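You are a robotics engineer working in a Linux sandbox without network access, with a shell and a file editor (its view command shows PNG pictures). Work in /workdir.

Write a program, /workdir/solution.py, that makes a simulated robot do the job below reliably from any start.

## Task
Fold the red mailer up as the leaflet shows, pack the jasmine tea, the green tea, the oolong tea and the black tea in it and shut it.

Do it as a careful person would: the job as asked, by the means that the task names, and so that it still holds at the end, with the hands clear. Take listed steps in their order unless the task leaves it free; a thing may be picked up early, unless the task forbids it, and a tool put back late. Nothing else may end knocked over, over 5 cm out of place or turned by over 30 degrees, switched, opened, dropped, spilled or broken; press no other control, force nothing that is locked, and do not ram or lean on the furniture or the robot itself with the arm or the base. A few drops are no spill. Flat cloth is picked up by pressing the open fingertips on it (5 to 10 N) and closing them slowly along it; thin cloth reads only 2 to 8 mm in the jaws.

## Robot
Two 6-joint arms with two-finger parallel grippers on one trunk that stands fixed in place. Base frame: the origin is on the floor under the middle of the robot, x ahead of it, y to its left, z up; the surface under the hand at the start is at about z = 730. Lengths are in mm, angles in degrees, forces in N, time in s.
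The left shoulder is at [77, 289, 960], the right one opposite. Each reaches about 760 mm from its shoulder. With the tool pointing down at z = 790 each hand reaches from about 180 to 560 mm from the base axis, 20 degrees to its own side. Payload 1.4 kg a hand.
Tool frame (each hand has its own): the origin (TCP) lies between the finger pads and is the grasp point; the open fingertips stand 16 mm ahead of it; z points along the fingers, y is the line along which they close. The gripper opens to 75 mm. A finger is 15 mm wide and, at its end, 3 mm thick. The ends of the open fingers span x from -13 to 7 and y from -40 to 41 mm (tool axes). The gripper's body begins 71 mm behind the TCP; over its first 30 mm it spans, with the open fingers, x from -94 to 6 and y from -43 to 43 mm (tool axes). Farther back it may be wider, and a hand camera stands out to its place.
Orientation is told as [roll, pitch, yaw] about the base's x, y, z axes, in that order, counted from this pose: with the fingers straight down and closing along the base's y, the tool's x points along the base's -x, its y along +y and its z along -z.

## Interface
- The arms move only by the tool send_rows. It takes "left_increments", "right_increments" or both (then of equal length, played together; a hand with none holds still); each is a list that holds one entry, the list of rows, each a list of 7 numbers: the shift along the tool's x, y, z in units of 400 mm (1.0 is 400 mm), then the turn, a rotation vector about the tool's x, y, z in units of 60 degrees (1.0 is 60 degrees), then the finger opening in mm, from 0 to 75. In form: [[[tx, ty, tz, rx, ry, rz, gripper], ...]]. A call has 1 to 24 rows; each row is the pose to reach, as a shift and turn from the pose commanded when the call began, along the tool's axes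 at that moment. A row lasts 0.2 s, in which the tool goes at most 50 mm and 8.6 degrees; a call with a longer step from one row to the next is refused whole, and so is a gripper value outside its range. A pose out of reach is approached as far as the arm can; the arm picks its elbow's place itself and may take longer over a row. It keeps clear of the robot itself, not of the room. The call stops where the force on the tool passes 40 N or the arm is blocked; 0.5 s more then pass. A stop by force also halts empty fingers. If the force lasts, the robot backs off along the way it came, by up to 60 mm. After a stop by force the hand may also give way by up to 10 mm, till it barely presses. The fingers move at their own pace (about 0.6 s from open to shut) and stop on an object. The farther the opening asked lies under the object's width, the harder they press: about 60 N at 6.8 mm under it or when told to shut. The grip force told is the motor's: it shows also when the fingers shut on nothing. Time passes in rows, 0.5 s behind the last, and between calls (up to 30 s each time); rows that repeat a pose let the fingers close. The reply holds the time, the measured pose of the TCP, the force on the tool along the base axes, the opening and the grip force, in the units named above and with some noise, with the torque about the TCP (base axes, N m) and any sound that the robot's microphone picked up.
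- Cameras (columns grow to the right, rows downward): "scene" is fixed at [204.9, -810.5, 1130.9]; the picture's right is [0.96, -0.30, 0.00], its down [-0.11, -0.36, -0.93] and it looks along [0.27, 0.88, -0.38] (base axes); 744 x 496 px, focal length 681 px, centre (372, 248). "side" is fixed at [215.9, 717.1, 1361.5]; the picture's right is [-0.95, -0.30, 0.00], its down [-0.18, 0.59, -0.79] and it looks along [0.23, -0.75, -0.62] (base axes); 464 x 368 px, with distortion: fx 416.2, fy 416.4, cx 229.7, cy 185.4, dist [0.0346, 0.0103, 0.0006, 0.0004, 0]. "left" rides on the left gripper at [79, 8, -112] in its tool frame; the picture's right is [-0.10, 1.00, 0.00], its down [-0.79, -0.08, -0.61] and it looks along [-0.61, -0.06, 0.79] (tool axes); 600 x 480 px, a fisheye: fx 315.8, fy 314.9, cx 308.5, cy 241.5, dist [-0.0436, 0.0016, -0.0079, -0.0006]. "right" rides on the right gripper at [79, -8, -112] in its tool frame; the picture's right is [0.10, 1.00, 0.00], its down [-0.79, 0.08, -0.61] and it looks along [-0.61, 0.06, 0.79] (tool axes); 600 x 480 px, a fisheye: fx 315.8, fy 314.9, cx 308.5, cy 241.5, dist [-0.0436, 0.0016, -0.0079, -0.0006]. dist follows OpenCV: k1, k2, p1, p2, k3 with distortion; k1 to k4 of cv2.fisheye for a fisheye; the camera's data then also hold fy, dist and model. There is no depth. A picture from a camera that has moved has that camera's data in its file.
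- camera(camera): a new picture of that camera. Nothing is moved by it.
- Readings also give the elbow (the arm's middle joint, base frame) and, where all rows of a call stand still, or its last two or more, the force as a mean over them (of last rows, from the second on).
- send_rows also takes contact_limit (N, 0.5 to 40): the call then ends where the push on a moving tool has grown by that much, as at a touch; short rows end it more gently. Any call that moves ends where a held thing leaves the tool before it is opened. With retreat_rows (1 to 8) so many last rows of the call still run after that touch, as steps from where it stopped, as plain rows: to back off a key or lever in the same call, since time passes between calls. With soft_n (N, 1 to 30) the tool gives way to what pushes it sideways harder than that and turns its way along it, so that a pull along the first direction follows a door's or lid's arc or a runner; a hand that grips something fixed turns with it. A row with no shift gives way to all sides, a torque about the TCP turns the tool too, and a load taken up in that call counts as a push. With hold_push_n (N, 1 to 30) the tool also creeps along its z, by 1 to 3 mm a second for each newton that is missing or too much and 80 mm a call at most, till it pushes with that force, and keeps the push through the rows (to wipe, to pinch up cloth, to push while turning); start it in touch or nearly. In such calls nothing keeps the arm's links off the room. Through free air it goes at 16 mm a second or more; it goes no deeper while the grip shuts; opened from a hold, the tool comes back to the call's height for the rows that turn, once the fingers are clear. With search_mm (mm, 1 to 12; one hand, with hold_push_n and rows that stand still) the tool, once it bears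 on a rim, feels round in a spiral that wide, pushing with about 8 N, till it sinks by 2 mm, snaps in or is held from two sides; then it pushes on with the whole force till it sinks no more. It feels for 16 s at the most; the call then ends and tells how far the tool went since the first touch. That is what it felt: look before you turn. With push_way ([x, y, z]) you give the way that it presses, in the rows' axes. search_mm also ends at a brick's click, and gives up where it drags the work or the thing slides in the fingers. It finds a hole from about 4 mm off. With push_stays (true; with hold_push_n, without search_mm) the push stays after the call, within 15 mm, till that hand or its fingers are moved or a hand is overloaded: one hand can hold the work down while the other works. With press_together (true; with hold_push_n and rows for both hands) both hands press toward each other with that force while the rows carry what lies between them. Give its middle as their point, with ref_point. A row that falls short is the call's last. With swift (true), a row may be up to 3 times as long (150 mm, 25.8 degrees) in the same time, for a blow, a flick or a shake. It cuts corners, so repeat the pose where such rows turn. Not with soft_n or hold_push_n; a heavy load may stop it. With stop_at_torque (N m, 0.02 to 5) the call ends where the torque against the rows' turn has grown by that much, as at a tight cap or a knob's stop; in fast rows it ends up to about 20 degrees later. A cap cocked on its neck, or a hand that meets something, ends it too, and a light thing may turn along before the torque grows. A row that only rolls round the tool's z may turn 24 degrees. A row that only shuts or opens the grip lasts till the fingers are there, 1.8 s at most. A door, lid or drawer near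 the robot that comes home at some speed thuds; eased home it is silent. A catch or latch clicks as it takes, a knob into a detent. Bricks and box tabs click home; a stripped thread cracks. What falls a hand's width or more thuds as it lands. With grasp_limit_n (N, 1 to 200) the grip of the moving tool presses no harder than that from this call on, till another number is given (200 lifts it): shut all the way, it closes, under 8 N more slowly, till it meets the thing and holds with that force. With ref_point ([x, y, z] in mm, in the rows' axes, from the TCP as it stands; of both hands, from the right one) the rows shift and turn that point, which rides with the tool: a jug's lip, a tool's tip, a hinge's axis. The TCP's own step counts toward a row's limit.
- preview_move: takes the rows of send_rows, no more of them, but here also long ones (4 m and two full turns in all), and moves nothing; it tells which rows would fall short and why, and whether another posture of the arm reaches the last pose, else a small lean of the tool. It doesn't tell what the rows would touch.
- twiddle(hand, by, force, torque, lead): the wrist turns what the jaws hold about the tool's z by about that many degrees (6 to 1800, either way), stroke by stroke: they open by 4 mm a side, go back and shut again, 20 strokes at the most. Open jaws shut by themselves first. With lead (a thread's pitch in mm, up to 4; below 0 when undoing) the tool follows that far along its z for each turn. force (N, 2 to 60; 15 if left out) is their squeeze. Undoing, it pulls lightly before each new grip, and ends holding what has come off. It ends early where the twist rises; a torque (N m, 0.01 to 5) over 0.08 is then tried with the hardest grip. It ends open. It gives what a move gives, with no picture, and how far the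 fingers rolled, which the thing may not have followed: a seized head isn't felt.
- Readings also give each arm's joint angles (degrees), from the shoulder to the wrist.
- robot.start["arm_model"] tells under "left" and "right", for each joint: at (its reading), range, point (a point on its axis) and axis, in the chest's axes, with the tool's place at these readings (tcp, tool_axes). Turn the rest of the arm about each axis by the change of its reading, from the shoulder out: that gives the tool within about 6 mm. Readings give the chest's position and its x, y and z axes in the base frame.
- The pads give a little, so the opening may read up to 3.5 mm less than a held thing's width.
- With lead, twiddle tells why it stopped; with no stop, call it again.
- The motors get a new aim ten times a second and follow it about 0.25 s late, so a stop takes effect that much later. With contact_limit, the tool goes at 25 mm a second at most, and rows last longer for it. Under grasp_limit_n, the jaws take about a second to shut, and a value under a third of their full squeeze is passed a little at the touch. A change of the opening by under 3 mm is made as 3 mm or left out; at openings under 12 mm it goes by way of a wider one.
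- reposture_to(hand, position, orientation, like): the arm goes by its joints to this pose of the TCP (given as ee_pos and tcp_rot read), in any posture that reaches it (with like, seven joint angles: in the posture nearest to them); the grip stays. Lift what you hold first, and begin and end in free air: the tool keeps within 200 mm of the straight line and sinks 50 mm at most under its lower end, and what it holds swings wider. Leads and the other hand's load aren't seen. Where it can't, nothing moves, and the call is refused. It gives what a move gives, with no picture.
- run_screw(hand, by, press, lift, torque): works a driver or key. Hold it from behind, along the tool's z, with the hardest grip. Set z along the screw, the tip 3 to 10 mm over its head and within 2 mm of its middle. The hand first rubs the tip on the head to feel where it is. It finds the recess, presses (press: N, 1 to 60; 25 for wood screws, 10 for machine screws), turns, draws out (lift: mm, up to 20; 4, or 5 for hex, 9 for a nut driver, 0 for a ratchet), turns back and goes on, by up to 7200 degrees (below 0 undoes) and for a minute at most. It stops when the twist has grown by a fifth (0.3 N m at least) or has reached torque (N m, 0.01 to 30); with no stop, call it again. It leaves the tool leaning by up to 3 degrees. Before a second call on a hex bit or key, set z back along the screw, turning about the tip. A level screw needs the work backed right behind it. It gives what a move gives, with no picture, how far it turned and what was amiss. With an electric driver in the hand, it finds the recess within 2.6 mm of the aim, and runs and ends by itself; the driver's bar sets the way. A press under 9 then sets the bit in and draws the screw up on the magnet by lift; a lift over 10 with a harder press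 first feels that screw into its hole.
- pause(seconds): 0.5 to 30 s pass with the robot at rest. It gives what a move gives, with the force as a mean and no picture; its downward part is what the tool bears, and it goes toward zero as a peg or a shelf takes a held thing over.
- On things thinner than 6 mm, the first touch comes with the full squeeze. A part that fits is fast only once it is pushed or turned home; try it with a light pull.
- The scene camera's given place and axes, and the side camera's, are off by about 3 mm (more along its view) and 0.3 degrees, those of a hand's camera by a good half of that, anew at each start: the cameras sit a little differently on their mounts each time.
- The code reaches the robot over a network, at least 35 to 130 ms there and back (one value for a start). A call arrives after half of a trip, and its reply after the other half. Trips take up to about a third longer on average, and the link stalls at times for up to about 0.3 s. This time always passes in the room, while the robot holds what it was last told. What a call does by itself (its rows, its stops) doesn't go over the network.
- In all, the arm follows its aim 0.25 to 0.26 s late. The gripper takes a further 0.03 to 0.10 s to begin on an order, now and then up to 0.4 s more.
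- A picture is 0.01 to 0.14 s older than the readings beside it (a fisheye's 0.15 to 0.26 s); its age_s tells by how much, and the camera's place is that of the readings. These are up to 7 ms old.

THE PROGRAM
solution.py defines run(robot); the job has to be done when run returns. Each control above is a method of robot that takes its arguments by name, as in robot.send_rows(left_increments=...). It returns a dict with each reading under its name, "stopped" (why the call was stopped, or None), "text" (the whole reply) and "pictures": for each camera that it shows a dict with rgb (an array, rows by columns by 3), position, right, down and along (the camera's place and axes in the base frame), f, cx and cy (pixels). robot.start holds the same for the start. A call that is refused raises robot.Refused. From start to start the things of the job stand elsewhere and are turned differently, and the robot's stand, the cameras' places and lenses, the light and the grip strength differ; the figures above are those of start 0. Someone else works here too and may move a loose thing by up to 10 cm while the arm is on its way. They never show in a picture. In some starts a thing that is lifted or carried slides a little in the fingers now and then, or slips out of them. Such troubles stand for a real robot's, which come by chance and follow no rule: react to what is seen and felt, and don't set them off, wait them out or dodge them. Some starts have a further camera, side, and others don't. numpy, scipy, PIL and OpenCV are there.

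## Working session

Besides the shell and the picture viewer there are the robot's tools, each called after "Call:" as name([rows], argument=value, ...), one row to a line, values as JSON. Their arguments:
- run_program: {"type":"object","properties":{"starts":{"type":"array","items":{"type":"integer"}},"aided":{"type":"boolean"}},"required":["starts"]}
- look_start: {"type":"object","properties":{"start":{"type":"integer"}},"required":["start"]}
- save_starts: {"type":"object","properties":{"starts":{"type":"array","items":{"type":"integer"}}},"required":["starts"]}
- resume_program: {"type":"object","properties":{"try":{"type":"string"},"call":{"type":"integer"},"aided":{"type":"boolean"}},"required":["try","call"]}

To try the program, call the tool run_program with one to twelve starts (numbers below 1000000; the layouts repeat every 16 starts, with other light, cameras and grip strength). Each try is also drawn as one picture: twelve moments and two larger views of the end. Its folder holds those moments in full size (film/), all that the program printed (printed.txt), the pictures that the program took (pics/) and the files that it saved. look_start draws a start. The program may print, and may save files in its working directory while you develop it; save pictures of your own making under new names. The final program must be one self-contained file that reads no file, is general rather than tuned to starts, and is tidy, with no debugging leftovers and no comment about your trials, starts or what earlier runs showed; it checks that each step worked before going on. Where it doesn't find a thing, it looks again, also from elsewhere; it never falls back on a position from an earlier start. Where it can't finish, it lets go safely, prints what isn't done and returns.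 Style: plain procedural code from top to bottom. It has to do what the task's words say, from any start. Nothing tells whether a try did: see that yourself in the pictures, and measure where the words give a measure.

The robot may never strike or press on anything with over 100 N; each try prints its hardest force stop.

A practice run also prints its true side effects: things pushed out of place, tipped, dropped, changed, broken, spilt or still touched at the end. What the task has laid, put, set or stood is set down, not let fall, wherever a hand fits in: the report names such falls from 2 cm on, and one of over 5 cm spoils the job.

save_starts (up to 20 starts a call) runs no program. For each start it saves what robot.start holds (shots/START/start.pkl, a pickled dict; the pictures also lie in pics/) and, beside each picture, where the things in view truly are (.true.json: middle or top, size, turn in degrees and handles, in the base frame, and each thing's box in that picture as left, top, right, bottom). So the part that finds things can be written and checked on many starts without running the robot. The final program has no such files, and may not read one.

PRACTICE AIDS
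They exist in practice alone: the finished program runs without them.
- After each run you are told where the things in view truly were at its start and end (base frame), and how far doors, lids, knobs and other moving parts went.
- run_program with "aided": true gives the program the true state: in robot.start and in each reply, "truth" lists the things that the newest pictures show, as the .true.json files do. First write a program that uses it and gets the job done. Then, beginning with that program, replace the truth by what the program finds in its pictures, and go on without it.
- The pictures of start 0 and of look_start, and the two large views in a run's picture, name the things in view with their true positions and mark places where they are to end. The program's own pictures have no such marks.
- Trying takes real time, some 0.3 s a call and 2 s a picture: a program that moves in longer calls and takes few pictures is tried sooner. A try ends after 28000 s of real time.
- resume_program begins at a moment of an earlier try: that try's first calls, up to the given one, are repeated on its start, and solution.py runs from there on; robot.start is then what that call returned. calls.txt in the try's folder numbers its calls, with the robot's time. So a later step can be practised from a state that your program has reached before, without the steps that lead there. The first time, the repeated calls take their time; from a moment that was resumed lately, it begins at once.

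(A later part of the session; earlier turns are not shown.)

Call:
run_program(starts=[1,2,4,5,7,8], aided=true)

```text
start 1: the program ran to its end; ended at 745 s after 512 calls; force stops 0; side effects: none; picture: runs/112_start1/film.png
truly, at the start (base frame, mm): red mailer middle [333.0, -17.0, 731.0], turned -107.0 degrees; jasmine tea middle [250.0, 349.0, 740.0], turned -163.0 degrees; red mailer inside top [337.0, -19.0, 732.0], turned -107.0 degrees; green tea middle [354.0, -274.0, 740.0], turned 140.0 degrees; oolong tea middle [361.0, 295.0, 740.0], turned -147.0 degrees; black tea middle [464.0, -277.0, 740.0], turned -173.0 degrees; red mailer right back ear middle [381.0, -151.0, 731.0], turned to 0.0 degrees (shut 90.0, open 0.0); red mailer right outer wall middle [298.0, -134.0, 731.0], turned to -0.0 degrees (shut 90.0, open 0.0); red mailer right wall top middle [289.0, -164.0, 731.0], turned to 0.0 degrees (shut 90.0, open 0.0); red mailer right inner wall middle [280.0, -195.0, 731.0], turned to 0.0 degrees (shut 90.0, open 0.0); red mailer right lid wing middle [467.0, -166.0, 731.0], turned to 0.0 degrees (shut 90.0, open 0.0); red mailer back wall middle [415.0, -42.0, 731.0], turned to -0.0 degrees (shut 90.0, open 0.0); red mailer right front ear middle [220.0, -102.0, 731.0], turned to -0.0 degrees (shut 90.0, open 0.0); red mailer lid middle [496.0, -67.0, 731.0], turned to -0.0 degrees (shut 90.0, open 0.0); red mailer left front ear middle [286.0, 116.0, 731.0], turned to -0.0 degrees (shut 90.0, open 0.0); red mailer left wall top middle [378.0, 130.0, 731.0], turned to 0.0 degrees (shut 90.0, open 0.0)
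truly, at the end (base frame, mm): red mailer middle [419.0, 73.0, 731.0], turned -103.0 degrees; jasmine tea middle [250.0, 349.0, 740.0], turned -163.0 degrees; red mailer inside top [423.0, 72.0, 732.0], turned -103.0 degrees; green tea middle [352.0, -286.0, 740.0], turned 91.0 degrees; oolong tea middle [368.0, 341.0, 740.0], turned -81.0 degrees; black tea middle [464.0, -277.0, 740.0], turned -173.0 degrees; red mailer left inner wall middle [444.0, 183.0, 788.0], turned to 76.6 degrees (shut 90.0, open 0.0); red mailer left wall top middle [450.0, 207.0, 772.0], turned to 36.0 degrees (shut 90.0, open 0.0); red mailer left front ear middle [408.0, 166.0, 760.0], turned to 91.5 degrees (shut 90.0, open 0.0); red mailer left lid wing middle [534.0, 152.0, 839.0], turned to 13.8 degrees (shut 90.0, open 0.0); red mailer left outer wall middle [445.0, 185.0, 750.0], turned to 39.8 degrees (shut 90.0, open 0.0); red mailer right inner wall middle [381.0, -95.0, 756.0], turned to 58.3 degrees (shut 90.0, open 0.0); red mailer front wall middle [364.0, 85.0, 760.0], turned to 88.5 degrees (shut 90.0, open 0.0); red mailer right lid wing middle [493.0, -51.0, 837.0], turned to 0.5 degrees (shut 90.0, open 0.0); red mailer tuck flap middle [542.0, 45.0, 912.0], turned to 0.1 degrees (shut 90.0, open 0.0); red mailer left back ear middle [487.0, 157.0, 766.0], turned to 70.2 degrees (shut 90.0, open 0.0)
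truly, parts that move: red mailer right back ear turns from 90 (shut) to 0 (open) degrees: 0 at the start, -2.4 to 119.6 on the way, 59.8 at the end; red mailer right outer wall turns from 90 (shut) to 0 (open) degrees: -0 at the start, -3.3 to 3.4 on the way, 0 at the end; red mailer right wall top turns from 90 (shut) to 0 (open) degrees: 0 at the start, -1.1 to 13.2 on the way, -0.5 at the end; red mailer right inner wall turns from 90 (shut) to 0 (open) degrees: 0 at the start, 0 to 123.4 on the way, 58.3 at the end; red mailer right lid wing turns from 90 (shut) to 0 (open) degrees: 0 at the start, 0 to 6.3 on the way, 0.5 at the end; red mailer back wall turns from 90 (shut) to 0 (open) degrees: -0 at the start, -0.4 to 78 on the way, 65.1 at the end; red mailer right front ear turns from 90 (shut) to 0 (open) degrees: -0 at the start, -56.7 to 167.4 on the way, 90.4 at the end; red mailer lid turns from 90 (shut) to 0 (open) degrees: -0 at the start, -0 to 18.5 on the way, 5.5 at the end
410 TROUBLE the move ended early: stopped in row 10 (left hand): the arm was blocked; the commanded pose is now the measured one [('left_wall', 1690), ('l
444 TROUBLE the mailer has slid in the left hand [('left_wall', 1686), ('survey', 995)]
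474 TROUBLE the hands would meet [('left_wall', 1687), ('take', 1141), ('approach', 1002), ('travel', 558), ('follow', 490), ('play', 479)]
Stopped because the mailer has slid in the left hand. Not done: roll in the left wall, roll in the right wall, pack the jasmine tea, pack the green tea, pack the oolong tea, pack the black tea, fold the flaps of the lid, fold the last wing, shut the lid.

start 2: the program ran to its end; ended at 1355 s after 869 calls; force stops 1, the hardest at 40 N; side effects: none; picture: runs/112_start2/film.png
truly, at the start (base frame, mm): red mailer middle [425.0, -145.0, 731.0], turned -68.0 degrees; jasmine tea middle [581.0, 240.0, 740.0], turned -18.0 degrees; red mailer inside top [429.0, -144.0, 732.0], turned -68.0 degrees; green tea middle [445.0, -438.0, 740.0], turned 117.0 degrees; oolong tea middle [480.0, 175.0, 740.0], turned -55.0 degrees; black tea middle [657.0, -346.0, 740.0], turned 92.0 degrees; red mailer front wall middle [346.0, -178.0, 731.0], turned to 0.0 degrees (shut 90.0, open 0.0); red mailer right front ear middle [391.0, -283.0, 731.0], turned to -0.0 degrees (shut 90.0, open 0.0); red mailer right outer wall middle [471.0, -258.0, 731.0], turned to -0.0 degrees (shut 90.0, open 0.0); red mailer left front ear middle [304.0, -72.0, 731.0], turned to -0.0 degrees (shut 90.0, open 0.0); red mailer right wall top middle [484.0, -287.0, 731.0], turned to 0.0 degrees (shut 90.0, open 0.0); red mailer left inner wall middle [355.0, 26.0, 731.0], turned to 0.0 degrees (shut 90.0, open 0.0); red mailer right inner wall middle [496.0, -317.0, 731.0], turned to 0.0 degrees (shut 90.0, open 0.0); red mailer left outer wall middle [379.0, -33.0, 731.0], turned to -0.0 degrees (shut 90.0, open 0.0); red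 mailer left wall top middle [367.0, -3.0, 731.0], turned to 0.0 degrees (shut 90.0, open 0.0); red mailer back wall middle [504.0, -113.0, 731.0], turned to -0.0 degrees (shut 90.0, open 0.0)
truly, at the end (base frame, mm): red mailer right wall top middle [393.0, -88.0, 790.0], turned to 90.5 degrees (shut 90.0, open 0.0); red mailer left wall top middle [413.0, 90.0, 790.0], turned to 90.5 degrees (shut 90.0, open 0.0); red mailer right outer wall middle [393.0, -90.0, 761.0], turned to 89.5 degrees (shut 90.0, open 0.0); red mailer right lid wing middle [394.0, -80.0, 766.0], turned to 91.2 degrees (shut 90.0, open 0.0); red mailer right inner wall middle [394.0, -84.0, 761.0], turned to 88.8 degrees (shut 90.0, open 0.0); red mailer left outer wall middle [413.0, 93.0, 761.0], turned to 89.5 degrees (shut 90.0, open 0.0); red mailer left lid wing middle [412.0, 82.0, 766.0], turned to 93.9 degrees (shut 90.0, open 0.0); red mailer left inner wall middle [413.0, 87.0, 761.0], turned to 88.8 degrees (shut 90.0, open 0.0); red mailer lid middle [403.0, 1.0, 788.0], turned to 91.0 degrees (shut 90.0, open 0.0); red mailer front wall middle [347.0, 8.0, 760.0], turned to 89.1 degrees (shut 90.0, open 0.0); red mailer tuck flap middle [349.0, 7.0, 759.0], turned to 88.7 degrees (shut 90.0, open 0.0); red mailer back wall middle [458.0, -5.0, 761.0], turned to 91.3 degrees (shut 90.0, open 0.0)
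truly, parts that move: red mailer front wall turns from 90 (shut) to 0 (open) degrees: 0 at the start, 0 to 162.8 on the way, 89.1 at the end; red mailer right front ear turns from 90 (shut) to 0 (open) degrees: -0 at the start, -60.4 to 164.1 on the way, 89.5 at the end; red mailer right outer wall turns from 90 (shut) to 0 (open) degrees: -0 at the start, -5.6 to 90.4 on the way, 89.5 at the end; red mailer left front ear turns from 90 (shut) to 0 (open) degrees: -0 at the start, -60.4 to 164.6 on the way, 89.5 at the end; red mailer right wall top turns from 90 (shut) to 0 (open) degrees: 0 at the start, -2.1 to 96.6 on the way, 90.5 at the end; red mailer left inner wall turns from 90 (shut) to 0 (open) degrees: 0 at the start, -0.3 to 138.9 on the way, 88.8 at the end; red mailer right inner wall turns from 90 (shut) to 0 (open) degrees: 0 at the start, 0 to 130.1 on the way, 88.8 at the end; red mailer left outer wall turns from 90 (shut) to 0 (open) degrees: -0 at the start, -3.3 to 90.5 on the way, 89.5 at the end
92 TROUBLE the crease of the left inner stands at only 1 degrees [('curl_sides', 1847), ('curl_side', 1467), ('wrench', 1057), ('require', 1014)]
150 TROUBLE the mailer has slid in the left hand [('curl_sides', 1847), ('curl_side', 1492), ('survey', 995)]
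395 TROUBLE the crease of the right back ear stands at only 18 degrees [('right_ears', 1671), ('fold_back_ear', 1571), ('require', 1014)]
610 TROUBLE the move ended early: stopped in row 2 (right hand): the force on the tool passed its limit at 40 N (the readings are from after the stop); th
The mailer is folded, packed and shut.

start 4: the program ran to its end; ended at 1044 s after 692 calls; force stops 0; side effects: none; picture: runs/112_start4/film.png
truly, at the start (base frame, mm): red mailer middle [296.0, -53.0, 731.0], turned -99.0 degrees; jasmine tea middle [511.0, 282.0, 740.0], turned -83.0 degrees; red mailer inside top [300.0, -54.0, 732.0], turned -99.0 degrees; green tea middle [366.0, -350.0, 740.0], turned 116.0 degrees; oolong tea middle [469.0, 139.0, 740.0], turned -40.0 degrees; black tea middle [499.0, -331.0, 740.0], turned 33.0 degrees; red mailer left inner wall middle [325.0, 130.0, 731.0], turned to 0.0 degrees (shut 90.0, open 0.0); red mailer left wall top middle [320.0, 99.0, 731.0], turned to 0.0 degrees (shut 90.0, open 0.0); red mailer left outer wall middle [315.0, 67.0, 731.0], turned to -0.0 degrees (shut 90.0, open 0.0); red mailer left front ear middle [231.0, 72.0, 731.0], turned to -0.0 degrees (shut 90.0, open 0.0); red mailer left back ear middle [397.0, 46.0, 731.0], turned to 0.0 degrees (shut 90.0, open 0.0); red mailer right back ear middle [362.0, -179.0, 731.0], turned to 0.0 degrees (shut 90.0, open 0.0); red mailer right lid wing middle [449.0, -182.0, 731.0], turned to 0.0 degrees (shut 90.0, open 0.0); red mailer right wall top middle [273.0, -205.0, 731.0], turned to 0.0 degrees (shut 90.0, open 0.0); red mailer right outer wall middle [277.0, -173.0, 731.0], turned to -0.0 degrees (shut 90.0, open 0.0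); red mailer right inner wall middle [268.0, -236.0, 731.0], turned to 0.0 degrees (shut 90.0, open 0.0)
truly, at the end (base frame, mm): red mailer middle [397.0, 0.0, 731.0], turned -98.0 degrees; red mailer right wall top middle [384.0, -88.0, 790.0], turned to 86.6 degrees (shut 90.0, open 0.0); red mailer left wall top middle [410.0, 89.0, 790.0], turned to 87.7 degrees (shut 90.0, open 0.0); red mailer right outer wall middle [383.0, -91.0, 761.0], turned to 89.5 degrees (shut 90.0, open 0.0); red mailer right lid wing middle [384.0, -82.0, 766.0], turned to 89.3 degrees (shut 90.0, open 0.0); red mailer right inner wall middle [384.0, -85.0, 761.0], turned to 92.7 degrees (shut 90.0, open 0.0); red mailer left outer wall middle [410.0, 91.0, 761.0], turned to 89.5 degrees (shut 90.0, open 0.0); red mailer left lid wing middle [408.0, 80.0, 766.0], turned to 94.3 degrees (shut 90.0, open 0.0); red mailer left inner wall middle [409.0, 85.0, 761.0], turned to 91.6 degrees (shut 90.0, open 0.0); red mailer lid middle [397.0, 0.0, 788.0], turned to 91.0 degrees (shut 90.0, open 0.0); red mailer front wall middle [341.0, 8.0, 760.0], turned to 89.1 degrees (shut 90.0, open 0.0); red mailer tuck flap middle [343.0, 8.0, 759.0], turned to 88.7 degrees (shut 90.0, open 0.0); red mailer back wall middle [452.0, -8.0, 761.0], turned to 91.3 degrees (shut 90.0, open 0.0)
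truly, parts that move: red mailer left inner wall turns from 90 (shut) to 0 (open) degrees: 0 at the start, 0 to 138 on the way, 91.6 at the end; red mailer left wall top turns from 90 (shut) to 0 (open) degrees: 0 at the start, -1.7 to 90.5 on the way, 87.7 at the end; red mailer left outer wall turns from 90 (shut) to 0 (open) degrees: -0 at the start, -3.8 to 90.5 on the way, 89.5 at the end; red mailer left front ear turns from 90 (shut) to 0 (open) degrees: -0 at the start, -75.6 to 166.8 on the way, 89.5 at the end; red mailer left back ear turns from 90 (shut) to 0 (open) degrees: 0 at the start, -1.1 to 158.8 on the way, 89.5 at the end; red mailer right back ear turns from 90 (shut) to 0 (open) degrees: 0 at the start, -7.8 to 169 on the way, 89.5 at the end; red mailer right lid wing turns from 90 (shut) to 0 (open) degrees: 0 at the start, -1.2 to 166.3 on the way, 89.3 at the end; red mailer right wall top turns from 90 (shut) to 0 (open) degrees: 0 at the start, -2.1 to 90.7 on the way, 86.6 at the end
The mailer is folded, packed and shut.

start 5: the program ran to its end; ended at 169 s after 115 calls; force stops 0; side effects: none; picture: runs/112_start5/film.png
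truly, at the start (base frame, mm): red mailer middle [415.0, 71.0, 731.0], turned -120.0 degrees; jasmine tea middle [356.0, 379.0, 740.0], turned 64.0 degrees; red mailer inside top [418.0, 69.0, 732.0], turned -120.0 degrees; green tea middle [425.0, -173.0, 740.0], turned 81.0 degrees; oolong tea middle [625.0, 275.0, 740.0], turned 138.0 degrees; black tea middle [582.0, -200.0, 740.0], turned -122.0 degrees; red mailer left front ear middle [399.0, 212.0, 731.0], turned to -0.0 degrees (shut 90.0, open 0.0); red mailer front wall middle [341.0, 114.0, 731.0], turned to 0.0 degrees (shut 90.0, open 0.0); red mailer left outer wall middle [476.0, 177.0, 731.0], turned to -0.0 degrees (shut 90.0, open 0.0); red mailer left wall top middle [492.0, 204.0, 731.0], turned to 0.0 degrees (shut 90.0, open 0.0); red mailer left inner wall middle [507.0, 232.0, 731.0], turned to 0.0 degrees (shut 90.0, open 0.0); red mailer right front ear middle [285.0, 14.0, 731.0], turned to -0.0 degrees (shut 90.0, open 0.0); red mailer left back ear middle [545.0, 128.0, 731.0], turned to 0.0 degrees (shut 90.0, open 0.0); red mailer back wall middle [489.0, 29.0, 731.0], turned to -0.0 degrees (shut 90.0, open 0.0); red mailer right outer wall middle [354.0, -34.0, 731.0], turned to -0.0 degrees (shut 90.0, open 0.0); red mailer right wall top middle [338.0, -62.0, 731.0], turned to 0.0 degrees (shut 90.0, open 0.0)
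truly, at the end (base frame, mm): red mailer middle [415.0, 71.0, 731.0], turned -120.0 degrees; jasmine tea middle [356.0, 379.0, 740.0], turned 64.0 degrees; red mailer inside top [418.0, 69.0, 732.0], turned -120.0 degrees; green tea middle [425.0, -173.0, 740.0], turned 81.0 degrees; oolong tea middle [625.0, 275.0, 740.0], turned 138.0 degrees; black tea middle [582.0, -200.0, 740.0], turned -122.0 degrees; red mailer left front ear middle [399.0, 212.0, 731.0], turned to -0.0 degrees (shut 90.0, open 0.0); red mailer front wall middle [341.0, 114.0, 731.0], turned to 0.0 degrees (shut 90.0, open 0.0); red mailer right inner wall middle [323.0, -89.0, 731.0], turned to 0.0 degrees (shut 90.0, open 0.0); red mailer left outer wall middle [476.0, 177.0, 731.0], turned to -0.0 degrees (shut 90.0, open 0.0); red mailer left wall top middle [492.0, 204.0, 731.0], turned to 0.0 degrees (shut 90.0, open 0.0); red mailer right wall top middle [338.0, -62.0, 731.0], turned to 0.0 degrees (shut 90.0, open 0.0); red mailer left inner wall middle [507.0, 232.0, 731.0], turned to 0.0 degrees (shut 90.0, open 0.0); red mailer right back ear middle [431.0, -69.0, 731.0], turned to 0.0 degrees (shut 90.0, open 0.0); red mailer right outer wall middle [354.0, -34.0, 731.0], turned to -0.0 degrees (shut 90.0, open 0.0); red mailer right front ear middle [285.0, 14.0, 731.0], turned to -0.0 degrees (shut 90.0, open 0.0)
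truly, parts that move: red mailer left front ear turns from 90 (shut) to 0 (open) degrees: -0 at the start, -0 to -0 on the way, -0 at the end; red mailer front wall turns from 90 (shut) to 0 (open) degrees: 0 at the start, 0 to 0 on the way, 0 at the end; red mailer left outer wall turns from 90 (shut) to 0 (open) degrees: -0 at the start, -0 to -0 on the way, -0 at the end; red mailer left wall top turns from 90 (shut) to 0 (open) degrees: 0 at the start, 0 to 0 on the way, 0 at the end; red mailer left inner wall turns from 90 (shut) to 0 (open) degrees: 0 at the start, 0 to 0 on the way, 0 at the end; red mailer right front ear turns from 90 (shut) to 0 (open) degrees: -0 at the start, -0 to -0 on the way, -0 at the end; red mailer left back ear turns from 90 (shut) to 0 (open) degrees: 0 at the start, 0 to 0 on the way, 0 at the end; red mailer back wall turns from 90 (shut) to 0 (open) degrees: -0 at the start, -0 to -0 on the way, -0 at the end
44 TROUBLE the hands would meet [('make_room', 1372), ('move_tea', 1297), ('travel', 558), ('follow', 490), ('play', 479)]
66 TROUBLE the hands would meet [('make_room', 1372), ('move_tea', 1297), ('travel', 558), ('follow', 490), ('play', 479)]
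88 TROUBLE the hands would meet [('make_room', 1372), ('move_tea', 1297), ('travel', 558), ('follow', 490), ('play', 479)]
Stopped because the hands would meet. Not done: make room, crease the sides, raise the back wall, raise the front wall, fold the left ears, fold the right ears, roll in the left wall, roll in the right wall, pack the jasmine tea, pack the green tea, pack the oolong tea, pack the black tea, fold the flaps of the lid, fold the last wing, shut the lid.

start 7: the program ran to its end; ended at 469 s after 300 calls; force stops 0; side effects: none; picture: runs/112_start7/film.png
truly, at the start (base frame, mm): red mailer middle [512.0, 68.0, 731.0], turned 35.0 degrees; jasmine tea middle [379.0, 385.0, 740.0], turned -9.0 degrees; red mailer inside top [510.0, 71.0, 732.0], turned 35.0 degrees; green tea middle [518.0, -226.0, 740.0], turned -66.0 degrees; oolong tea middle [485.0, 439.0, 740.0], turned 48.0 degrees; black tea middle [648.0, -211.0, 740.0], turned 121.0 degrees; red mailer lid middle [414.0, 207.0, 731.0], turned to -0.0 degrees (shut 90.0, open 0.0); red mailer left inner wall middle [361.0, -39.0, 731.0], turned to 0.0 degrees (shut 90.0, open 0.0); red mailer tuck flap middle [368.0, 272.0, 731.0], turned to -0.0 degrees (shut 90.0, open 0.0); red mailer left wall top middle [387.0, -21.0, 731.0], turned to -0.0 degrees (shut 90.0, open 0.0); red mailer left lid wing middle [329.0, 148.0, 731.0], turned to 0.0 degrees (shut 90.0, open 0.0); red mailer back wall middle [463.0, 138.0, 731.0], turned to -0.0 degrees (shut 90.0, open 0.0); red mailer left outer wall middle [413.0, -2.0, 731.0], turned to -0.0 degrees (shut 90.0, open 0.0); red mailer right lid wing middle [499.0, 267.0, 731.0], turned to 0.0 degrees (shut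 90.0, open 0.0); red mailer left back ear middle [371.0, 71.0, 731.0], turned to 0.0 degrees (shut 90.0, open 0.0); red mailer left front ear middle [467.0, -67.0, 731.0], turned to -0.0 degrees (shut 90.0, open 0.0)
truly, at the end (base frame, mm): red mailer middle [379.0, 95.0, 731.0], turned -77.0 degrees; jasmine tea middle [379.0, 385.0, 740.0], turned -9.0 degrees; red mailer inside top [383.0, 96.0, 733.0], turned -77.0 degrees; green tea middle [538.0, -204.0, 740.0], turned -87.0 degrees; oolong tea middle [485.0, 439.0, 740.0], turned 48.0 degrees; black tea middle [648.0, -211.0, 740.0], turned 121.0 degrees; red mailer left inner wall middle [340.0, 263.0, 755.0], turned to 56.1 degrees (shut 90.0, open 0.0); red mailer left wall top middle [344.0, 245.0, 731.0], turned to -0.4 degrees (shut 90.0, open 0.0); red mailer left outer wall middle [352.0, 214.0, 731.0], turned to 0.0 degrees (shut 90.0, open 0.0); red mailer left front ear middle [271.0, 187.0, 731.0], turned to 0.0 degrees (shut 90.0, open 0.0); red mailer left back ear middle [435.0, 225.0, 731.0], turned to 0.2 degrees (shut 90.0, open 0.0); red mailer right inner wall middle [418.0, -75.0, 754.0], turned to 52.9 degrees (shut 90.0, open 0.0); red mailer front wall middle [296.0, 76.0, 731.0], turned to 0.2 degrees (shut 90.0, open 0.0); red mailer left lid wing middle [523.0, 232.0, 743.0], turned to 32.4 degrees (shut 90.0, open 0.0); red mailer back wall middle [462.0, 114.0, 731.0], turned to -0.0 degrees (shut 90.0, open 0.0); red mailer right wall top middle [414.0, -54.0, 731.0], turned to -1.4 degrees (shut 90.0, open 0.0)
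truly, parts that move: red mailer lid turns from 90 (shut) to 0 (open) degrees: -0 at the start, -0 to 0.1 on the way, -0 at the end; red mailer left inner wall turns from 90 (shut) to 0 (open) degrees: 0 at the start, 0 to 125 on the way, 56.1 at the end; red mailer tuck flap turns from 90 (shut) to 0 (open) degrees: -0 at the start, -0 to 0.2 on the way, 0.2 at the end; red mailer left wall top turns from 90 (shut) to 0 (open) degrees: -0 at the start, -0.4 to 13.1 on the way, -0.4 at the end; red mailer left lid wing turns from 90 (shut) to 0 (open) degrees: 0 at the start, 0 to 68.6 on the way, 32.4 at the end; red mailer back wall turns from 90 (shut) to 0 (open) degrees: -0 at the start, -1 to 0.4 on the way, -0 at the end; red mailer left outer wall turns from 90 (shut) to 0 (open) degrees: -0 at the start, -0.2 to 2.2 on the way, 0 at the end; red mailer right lid wing turns from 90 (shut) to 0 (open) degrees: 0 at the start, 0 to 0.2 on the way, 0.2 at the end
205 TROUBLE the mailer has slid in the right hand [('raise_back', 1509), ('take', 1141), ('approach', 1003), ('survey', 995)]
238 TROUBLE the mailer has slid in the right hand [('raise_back', 1509), ('take', 1141), ('approach', 1003), ('survey', 995)]
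267 TROUBLE the right hand has missed the right inner [('raise_back', 1503), ('hold', 1397), ('take', 1148)]
Stopped because the right hand has missed the right inner. Not done: raise the back wall, raise the front wall, fold the left ears, fold the right ears, roll in the left wall, roll in the right wall, pack the jasmine tea, pack the green tea, pack the oolong tea, pack the black tea, fold the flaps of the lid, fold the last wing, shut the lid.

start 8: the program ran to its end; ended at 473 s after 319 calls; force stops 0; side effects: none; picture: runs/112_start8/film.png
truly, at the start (base frame, mm): red mailer middle [325.0, 32.0, 731.0], turned -118.0 degrees; jasmine tea middle [497.0, 277.0, 740.0], turned 107.0 degrees; red mailer inside top [328.0, 30.0, 732.0], turned -118.0 degrees; green tea middle [315.0, -230.0, 740.0], turned 30.0 degrees; oolong tea middle [270.0, 315.0, 740.0], turned -53.0 degrees; black tea middle [414.0, -290.0, 740.0], turned -119.0 degrees; red mailer right back ear middle [345.0, -108.0, 731.0], turned to 0.0 degrees (shut 90.0, open 0.0); red mailer right outer wall middle [267.0, -75.0, 731.0], turned to -0.0 degrees (shut 90.0, open 0.0); red mailer right wall top middle [252.0, -103.0, 731.0], turned to 0.0 degrees (shut 90.0, open 0.0); red mailer right inner wall middle [237.0, -131.0, 731.0], turned to 0.0 degrees (shut 90.0, open 0.0); red mailer back wall middle [400.0, -8.0, 731.0], turned to -0.0 degrees (shut 90.0, open 0.0); red mailer right lid wing middle [426.0, -140.0, 731.0], turned to 0.0 degrees (shut 90.0, open 0.0); red mailer right front ear middle [197.0, -28.0, 731.0], turned to -0.0 degrees (shut 90.0, open 0.0); red mailer lid middle [474.0, -48.0, 731.0], turned to -0.0 degrees (shut 90.0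, open 0.0); red mailer front wall middle [250.0, 73.0, 731.0], turned to 0.0 degrees (shut 90.0, open 0.0); red mailer left front ear middle [305.0, 172.0, 731.0], turned to -0.0 degrees (shut 90.0, open 0.0)
truly, at the end (base frame, mm): red mailer middle [363.0, 46.0, 731.0], turned -74.0 degrees; jasmine tea middle [548.0, 357.0, 740.0], turned 97.0 degrees; red mailer inside top [367.0, 47.0, 733.0], turned -74.0 degrees; green tea middle [278.0, -256.0, 740.0], turned -89.0 degrees; oolong tea middle [270.0, 315.0, 740.0], turned -53.0 degrees; black tea middle [414.0, -290.0, 740.0], turned -119.0 degrees; red mailer left inner wall middle [316.0, 212.0, 755.0], turned to 56.2 degrees (shut 90.0, open 0.0); red mailer left wall top middle [321.0, 194.0, 732.0], turned to -0.2 degrees (shut 90.0, open 0.0); red mailer left outer wall middle [330.0, 163.0, 731.0], turned to 0.1 degrees (shut 90.0, open 0.0); red mailer right inner wall middle [411.0, -118.0, 756.0], turned to 59.7 degrees (shut 90.0, open 0.0); red mailer left back ear middle [413.0, 179.0, 732.0], turned to 0.4 degrees (shut 90.0, open 0.0); red mailer left front ear middle [251.0, 132.0, 732.0], turned to 0.1 degrees (shut 90.0, open 0.0); red mailer right front ear middle [314.0, -87.0, 732.0], turned to 0.1 degrees (shut 90.0, open 0.0); red mailer right wall top middle [406.0, -102.0, 731.0], turned to -0.5 degrees (shut 90.0, open 0.0); red mailer right outer wall middle [397.0, -71.0, 731.0], turned to -0.1 degrees (shut 90.0, open 0.0); red mailer left lid wing middle [499.0, 193.0, 731.0], turned to 0.6 degrees (shut 90.0, open 0.0)
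truly, parts that move: red mailer right back ear turns from 90 (shut) to 0 (open) degrees: 0 at the start, 0 to 0.2 on the way, 0.2 at the end; red mailer right outer wall turns from 90 (shut) to 0 (open) degrees: -0 at the start, -0.2 to 4 on the way, -0.1 at the end; red mailer right wall top turns from 90 (shut) to 0 (open) degrees: 0 at the start, -0.7 to 12.8 on the way, -0.5 at the end; red mailer right inner wall turns from 90 (shut) to 0 (open) degrees: 0 at the start, 0 to 120.7 on the way, 59.7 at the end; red mailer back wall turns from 90 (shut) to 0 (open) degrees: -0 at the start, -0.5 to 0.4 on the way, -0.2 at the end; red mailer right lid wing turns from 90 (shut) to 0 (open) degrees: 0 at the start, 0 to 0.1 on the way, 0.1 at the end; red mailer right front ear turns from 90 (shut) to 0 (open) degrees: -0 at the start, -0 to 0.1 on the way, 0.1 at the end; red mailer lid turns from 90 (shut) to 0 (open) degrees: -0 at the start, -0 to 0.2 on the way, 0.2 at the end
52 TROUBLE the move ended early: stopped in row 1 (left hand): the held thing left the tool; the commanded pose is now the measured one [('make_room', 13
201 TROUBLE the move ended early: stopped in row 6 (left hand): the arm was blocked; the commanded pose is now the measured one [('raise_back', 1508), ('w
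237 TROUBLE the move ended early: stopped in row 5 (left hand): the arm was blocked (hand on something outside); the commanded pose is now the measured on
273 TROUBLE the move ended early: stopped in row 5 (left hand): the arm was blocked (hand on something outside); the commanded pose is now the measured on
Stopped because the move ended early: stopped in row 6 (left hand): the arm was blocked (hand on something outside); the commanded pose is now the measured one. Not done: raise the back wall, raise the front wall, fold the left ears, fold the right ears, roll in the left wall, roll in the right wall, pack the jasmine tea, pack the green tea, pack the oolong tea, pack the black tea, fold the flaps of the lid, fold the last wing, shut the lid.
```

```bash
cd /workdir; ls runs | tail -8; tail -n1 runs/112_*/log.txt; grep -h '^##' runs/112_start4/log.txt; cut -c1-210 runs/112_start4/log.txt | grep -E '^  sv|tea |blank|calib' | head -90
```

```text
110_start0
111_start0
112_start1
112_start2
112_start4
112_start5
112_start7
112_start8
==> runs/112_start1/log.txt <==
real 1021 clock 744.5 calls 512

==> runs/112_start2/log.txt <==
real 1811 clock 1352.7 calls 869

==> runs/112_start4/log.txt <==
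real 1492 clock 1042.3 calls 692

==> runs/112_start5/log.txt <==
real 160 clock 169.0 calls 115

==> runs/112_start7/log.txt <==
real 536 clock 468.3 calls 300

==> runs/112_start8/log.txt <==
real 517 clock 472.4 calls 319
## find_and_calibrate call 2 t 1.6 real 1
## make_room call 36 t 55.7 real 50
## curl_sides call 68 t 109.6 real 100
## raise_back call 155 t 224.8 real 281
## raise_front call 207 t 302.1 real 412
## left_ears call 266 t 386.8 real 538
## right_ears call 305 t 443.4 real 619
## left_wall call 364 t 530.6 real 737
## right_wall call 426 t 624.9 real 892
## pack jasmine tea call 508 t 745.2 real 1098
## pack green tea call 540 t 792.7 real 1144
## pack oolong tea call 554 t 820.3 real 1166
## pack black tea call 567 t 847.4 real 1186
## fold_flaps call 581 t 875.8 real 1206
## fold_last_wing call 635 t 950.4 real 1340
## shut left call 666 t 997.8 real 1444
## find_and_calibrate call 2 t 1.6 real 1
blank 0.91 T 296 -53 -9  
calibrated 14 1.3 [303.5 -52.7 730.8] -8.6 T 296 -53 -9  
  sv 36 off [7. 0.] 0.4 moved 1 0 q 0.94 1s 
jasmine tea [516. 284.] 97 0.82 T 296 -53 -9  
green tea [ 373. -349.] 116 0.79 T 296 -53 -9  
oolong tea [476. 141.] 141 0.84 T 296 -53 -9  
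black tea [ 507. -326.] 34 0.78 T 296 -53 -9  
plan jasmine tea 14 ('left',) T 296 -53 -9  
close jasmine tea [519. 284.] 97 0.82 3 T 296 -53 -9  
tea l [160.2 366.    5.4] g 44.8 12.0 F [-1.4, -0.2, 0.3]  T 296 -53 -9  
plan oolong tea 14 ('left',) T 296 -53 -9  
close oolong tea [477. 141.] 141 0.77 1 T 296 -53 -9  
tea l [140.9 217.5   4.3] g 45.4 7.2 F [1.7, -1.6, 0.1]  T 296 -53 -9  
  sv 72 off [7. 2.] 0.4 moved 1 0 q 0.94 1s 
  sv 91 off [7. 2.] -0.1 moved 5 1 q 0.93 1s li 34/33
  sv 95 off [7. 2.] -0.1 moved 1 0 q 0.92 1s 
  sv 109 off [ 7. -0.] -0.0 moved 2 0 q 0.93 1s li 53/58
  sv 113 off [ 6. -0.] -0.0 moved 1 0 q 0.94 1s 
  sv 135 off [ 6. -0.] -0.2 moved 2 0 q 0.94 1s ri 34/33
  sv 139 off [ 6. -1.] -0.1 moved 1 0 q 0.93 1s 
  sv 155 off [ 7. -1.] 0.1 moved 7 1 q 0.93 1s ri 58/58
  sv 161 off [ 8. -2.] 0.4 moved 6 1 q 0.93 1s 
  sv 183 off [ 8. -2.] 0.5 moved 0 0 q 0.89 0s lw 29/29
  sv 187 off [ 7. -3.] 0.5 moved 1 0 q 0.90 1s 
  sv 207 off [ 9. -3.] -0.1 moved 5 0 q 0.84 2s back 66/58? lid 3/1 lw 13/12
  sv 214 off [ 9. -0.] -0.1 moved 4 0 q 0.88 1s 
  sv 243 off [ 9. -1.] -0.3 moved 1 0 q 0.82 1s front 23/25
  sv 256 off [12. -0.] -0.0 moved 8 2 q 0.79 1s front 75/76
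  sv 266 off [ 6. -1.] -0.2 moved 6 0 q 0.91 1s front 92/91 back 63/65 lfe -38/-38 rfe -37/-38
  sv 272 off [ 7. -4.] 0.3 moved 7 2 q 0.86 2s back 63/65
  sv 289 off [ 6. -0.] 0.2 moved 4 0 q 0.84 1s front 81/82? lfe 93/90
  sv 305 off [ 7. -2.] 0.4 moved 1 0 q 0.86 1s back 48/50? lbe 85/86
  sv 312 off [ 7. -1.] 0.5 moved 8 2 q 0.79 1s li 55/56
  sv 325 off [6. 2.] 0.3 moved 5 0 q 0.86 1s back 49/50
  sv 339 off [7. 3.] 0.0 moved 1 0 q 0.92 1s back 54/56? rbe 61/61
  sv 357 off [8. 3.] 0.1 moved 1 0 q 0.89 1s front 72/72? rfe 90/89
  sv 368 off [6. 3.] 0.2 moved 1 0 q 0.94 1s front 93/92 back 53/56? rbe 61/61
  sv 372 off [5. 3.] 0.2 moved 1 0 q 0.79 1s 
  sv 387 off [7. 1.] 0.4 moved 4 1 q 0.85 1s front 93/92? back 77/79? lo 38/38 li 50/51
  sv 426 off [4. 4.] 0.1 moved 1 1 q 0.82 1s front 90/92? back 88/79?
  sv 430 off [6. 6.] -0.4 moved 2 0 q 0.85 0s 
  sv 444 off [5. 1.] 0.1 moved 2 1 q 0.92 1s back 88/91 rbe 61/59?
  sv 457 off [ 7. -1.] 0.3 moved 2 0 q 0.87 1s back 88/91? rbe 89/91
  sv 461 off [ 7. -0.] 0.4 moved 0 0 q 0.89 1s 
  sv 475 off [8. 2.] 0.6 moved 2 0 q 0.85 1s front 90/91 back 88/91 ro 40/41 ri 49/49
  sv 508 off [ 8. -1.] -1.0 moved 9 0 q 0.80 1s 
## pack jasmine tea call 508 t 745.2 real 1098
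  sv 512 off [ 7. -1.] -0.7 moved 1 0 q 0.77 0s 
  sv 526 off [7. 3.] -0.7 moved 1 0 q 0.88 1s lid 1/-1
plan jasmine tea 14 ('left',) T 399 -3 1  rbe=90 rt=88 ro=90 ri=91 back=91 rfe=90 front=91
plan jasmine tea 14 ('left',) T 399 -3 1  rbe=90 rt=88 ro=90 ri=91 back=91 rfe=90 front=91
close jasmine tea [536. 349.] 97 0.70 19 T 399 -3 1  li=92 lt=88 lo=90 rbe=90 rt=88 ro=90 ri=91 rfe=90 lw=9
tea l [130.7 347.5   4.3] g 45.1 9.8 F [-7.1, -0.2, 3.3]  T 399 -3 1  li=92 lt=88 lo=90 rbe=90 rt=88 ro=90 ri=91 rfe=90 lw=9
## pack green tea call 540 t 792.7 real 1144
plan green tea 12 ('right',) T 399 -2 0  li=92 lt=88 lo=90 rt=88 ri=91 back=91 rfe=90 lw=9 front=91
plan green tea 12 ('right',) T 399 -2 0  li=92 lt=88 lo=90 rt=88 ri=91 back=91 rfe=90 lw=9 front=91
close green tea [ 374. -350.] 116 0.74 1 T 399 -2 0  li=92 lt=88 lo=90 rbe=90 rt=88 ro=90 ri=91 lw=9
tea r [ -31.6 -350.1    5. ] g 44.8 12.4 F [-1.4, -0.4, 2.1]  T 399 -2 0  li=92 lt=88 lo=90 rbe=90 rt=88 ro=90 ri=91 lw=9
## pack oolong tea call 554 t 820.3 real 1166
plan oolong tea 14 ('left',) T 399 -2 0  li=92 lt=88 rbe=90 rt=88 ro=90 ri=91 back=91 front=91
plan oolong tea 14 ('left',) T 399 -2 0  li=92 lt=88 rbe=90 rt=88 ro=90 ri=91 back=91 front=91
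close oolong tea [434. 349.] 97 0.77 1 T 399 -2 0  li=92 lt=88 lo=90 rbe=90 rt=88 ro=90 ri=91 lw=9
tea l [ 29.1 348.4   4.2] g 45.1 10.1 F [-3.2, -2.0, 2.8]  T 399 -2 0  li=92 lt=88 lo=90 rbe=90 rt=88 ro=90 ri=91 lw=9
## pack black tea call 567 t 847.4 real 1186
plan black tea 12 ('right',) T 399 -2 0  li=92 lt=88 lo=90 rt=88 ro=90 ri=91 back=91 lw=9 front=91
plan black tea 12 ('right',) T 399 -2 0  li=92 lt=88 lo=90 rt=88 ro=90 ri=91 back=91 lw=9 front=91
close black tea [ 510. -329.] 30 0.73 4 T 399 -2 0  lt=88 lo=90 rbe=90 rt=88 ro=90 ri=91 back=91 lw=9
tea r [ 103.1 -330.2    4.1] g 45.4 10.0 F [-5.5, -1.0, 2.4]  T 399 -2 0  lt=88 lo=90 rbe=90 rt=88 ro=90 ri=91 back=91 lw=9
  sv 585 off [5. 2.] -0.1 moved 2 0 q 0.82 0s 
  sv 600 off [7. 2.] -0.6 moved 1 0 q 0.86 1s lid 1/-0 lw 9/9 rw -5/0
  sv 620 off [6. 2.] 0.5 moved 2 1 q 0.90 1s lid 1/0 lw 94/94
  sv 635 off [5. 4.] 0.4 moved 3 1 q 0.92 1s lid 2/0 tuck 86/85
  sv 639 off [7. 5.] 0.4 moved 2 0 q 0.89 1s 
  sv 663 off [6. 2.] 0.1 moved 3 0 q 0.91 1s lid -2/-1 rw 89/89
  sv 672 off [10.  5.] 0.2 moved 5 0 q 0.89 1s 
  sv 690 off [3. 2.] -0.4 moved 7 1 q 0.88 1s lid 86/91
```

```bash
cd /workdir; echo ---1; awk '/## left_wall/{p=1} p' runs/112_start1/log.txt | cut -c1-230 | head -50; echo ---5; sed -n 1,16p runs/112_start5/log.txt | cut -c1-200
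```

```text
---1
## left_wall call 366 t 522.1 real 733
  sv 370 off [-7. -0.] -0.3 moved 0 0 q 0.89 1s front 91/91 back 54/58? rbe 60/60
  sv 374 off [-8.  0.] -0.1 moved 1 0 q 0.86 1s 
took r [  52.5 -105.9   45.2] g 1.6 35.2 F [1.8, 1.0, -0.3]  T 415 27 -14  rbe=60 ri=58 rfe=91 lfe=93 li=56 lo=-2
swung r [  32.5 -107.    38.5] g 1.6 35.8 F [5.2, 2.1, 2.1]  T 413 27 -14  rbe=59 ri=58 rfe=91 lfe=93 li=56 lo=-2
swung l [-17.8 156.5  56.3] g 1.6 37.8 F [3.7, 0.0, -3.5]  T 410 26 -13 2 rbe=60 ro=1 ri=58 rfe=91 lfe=93 li=56 lo=18
swung l [-18.9 134.7  78.6] g 1.6 37.5 F [-0.1, 2.6, -4.0]  T 409 26 -12 2 rbe=61 ro=1 ri=58 rfe=91 lfe=93 li=48 lo=40
swung l [-15.6  89.   93.8] g 1.6 37.8 F [-5.1, 6.8, -0.1]  T 411 26 -13 1 rbe=60 ri=58 rfe=91 lfe=93 lt=-2 li=29 lo=81
swung l [-12.5 130.3  77.8] g 1.6 37.9 F [3.7, -2.1, 0.1]  T 413 26 -14  rbe=59 ri=58 rfe=91 lfe=93 lt=-1 li=49 lo=48
  sv 389 off [-6. -3.] -0.9 moved 4 1 q 0.86 1s front 90/91? back 77/78? lo 38/38 li 50/52
(160, 59) l [ 33.7 160.2  57.5] g 47.7 0.1 F [2.7, 1.8, -5.0]  T 413 26 -14  rbe=59 ri=58 rfe=91 li=59 lo=39 lbe=86
(130, 68) l [ 35.2 130.8  68.5] g 47.7 0.1 F [3.1, 1.2, -4.6]  T 413 26 -14  rbe=59 ri=58 rfe=91 lt=2 li=75 lo=49 lbe=86 lw=17
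(103, 68) l [ 35.  106.2  68.4] g 50.8 0.0 F [3.1, 0.4, -4.4]  T 413 26 -14  rbe=59 ri=58 rfe=91 lt=4 li=84 lo=60 lbe=86 lw=17
(74, 62) l [37.  78.3 63.5] g 50.8 0.2 F [3.5, 1.7, -1.8]  T 413 26 -14  rbe=59 ri=58 rfe=91 lt=2 li=71 lo=90 lbe=90 lw=17
swung r [  23.4 -105.7   32.6] g 1.6 35.4 F [0.7, 0.1, 8.3]  T 411 24 -15  rbe=58 ri=58 rfe=91 lt=2 li=74 lo=88 lbe=89 lw=7
(73, 50) l [37.1 74.3 55.7] g 45.9 0.0 F [0.0, 1.3, -3.4]  T 412 24 -15  rbe=58 ri=58 rfe=91 lt=4 li=93 lo=90 lbe=90 lw=8
(74, 42) l [37.8 74.8 47.8] g 40.0 0.1 F [0.2, 1.1, -4.0]  T 412 23 -15  rbe=58 ri=58 rfe=91 lfe=93 lt=7 li=110 lo=90 lbe=90
(76.5, 36) l [37.7 76.2 41.9] g 30.4 0.2 F [-3.9, 3.3, 4.1]  T 412 23 -15  rbe=58 ri=58 rfe=91 lfe=93 lt=8 li=125 lo=90 lbe=90
(84.5, 31) l [39.4 82.2 39.9] g 16.1 9.2 F [-5.6, 4.3, 6.2]  T 413 22 -16  rbe=58 ri=58 rfe=91 lfe=90 lt=16 li=140 lo=90 lbe=90
bore l [-42.4  82.5  50.2] g 24.2 0.1 F [-8.5, -1.8, 31.2]  T 415 22 -17  rbe=57 ri=58 rfe=91 lfe=90 lt=89 li=77 lo=89 lbe=90
bore l [-41.   81.3  51.2] g 19.5 9.3 F [-9.1, 2.9, 31.8]  T 415 22 -17  rbe=57 ri=58 rfe=91 lfe=90 lt=88 li=78 lo=89 lbe=90
flat l [-42.2  86.5  62.9] g 7.4 32.1 F [0.1, -1.4, 0.2]  T 414 22 -16  rbe=58 ri=58 rfe=91 lfe=90 lt=71 li=109 lo=90 lbe=90
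  ! 410 stops so far: 1
  ! 410 stopped in row 10 (left hand): the arm was blocked; the commanded pose is now the measured one
TROUBLE the move ended early: stopped in row 10 (left hand): the arm was blocked; the commanded pose is now the measured one [('left_wall', 1690), ('latch', 1647), ('bear', 1623), ('follow', 490), ('play', 480), ('send', 432)] T 4
  ! 411 stops so far: 1
  ! 412 stops so far: 1
  ! 413 stops so far: 1
  ! 414 stops so far: 1
  ! 415 stops so far: 1
  ! 416 stops so far: 1
  ! 417 stops so far: 1
  ! 418 stops so far: 1
  ! 419 stops so far: 1
  ! 421 stops so far: 1
  ! 423 stops so far: 1
  ! 424 stops so far: 1
  ! 426 stops so far: 1
  ! 428 stops so far: 1
  sv 430 off [-6. -2.] -0.4 moved 7 2 q 0.90 5s front 91/91 back 68/70 lid 8/6 tuck -2/0 lfe 99/89 lbe 145/88? lo 49/50 li 22/68 lw 15/14 rfe 86/91 rbe 58/60 ro 2/1 ri 55/58 rw 0/0
  ! 431 stops so far: 1
  sv 434 off [-8. -1.] -0.3 moved 2 0 q 0.84 1s lbe 145/88 li 28/68
  ! 435 stops so far: 1
  ! 436 stops so far: 1
  ! 437 stops so far: 1
  ! 438 stops so far: 1
took l [-10.3  99.2  62.4] g 1.6 35.7 F [-2.7, 2.8, 4.8]  T 407 27 -13  back=66 rfe=91 lid=6 lfe=85 lt=43 front=87 li=70 lo=50 lbe=88 lw=14
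  ! 439 stops so far: 1
swung l [ -7.2 126.7  56.9] g 1.9 35.2 F [-1.8, -8.0, 7.1]  T 407 37 -16 8 back=68 rfe=91 lid=6 lfe=85 lt=34 front=87 li=81 lo=41 lbe=69 lw=14
  ! 440 stops so far: 1
---5
## find_and_calibrate call 2 t 1.5 real 1
blank 0.88 T 415 71 -30  
calibrated 14 1.5 [419.   73.8 730. ] -29.5 T 415 71 -30  
  sv 36 off [2. 4.] 0.5 moved 0 0 q 0.98 1s 
## make_room call 36 t 54.4 real 50
jasmine tea [357. 382.] 64 0.86 T 415 71 -30  
green tea [ 431. -169.] 82 0.83 T 415 71 -30  
oolong tea [627. 279.] 137 0.85 T 415 71 -30  
black tea [ 587. -192.] 54 0.77 T 415 71 -30  
plan green tea 10 ('left',) T 415 71 -30  
TROUBLE the hands would meet [('make_room', 1372), ('move_tea', 1297), ('travel', 558), ('follow', 490), ('play', 479)] T 415 71 -30  
  sv 58 off [2. 5.] 0.5 moved 0 0 q 0.99 3s front -1/0 back -0/-0 lid 0/-0? tuck 0/-0? lfe -0/-0 lbe -1/0? lo -1/-0 li 1/0 lw -1/0? rfe -0/-0 rbe -1/0 ro -1/-0 ri 1/0 rw -0/0
jasmine tea [357. 382.] 64 0.86 T 415 71 -30  
green tea [ 431. -170.] 82 0.84 T 415 71 -30  
oolong tea [628. 279.] 137 0.84 T 415 71 -30  
black tea [ 587. -192.] 54 0.78 T 415 71 -30  
```

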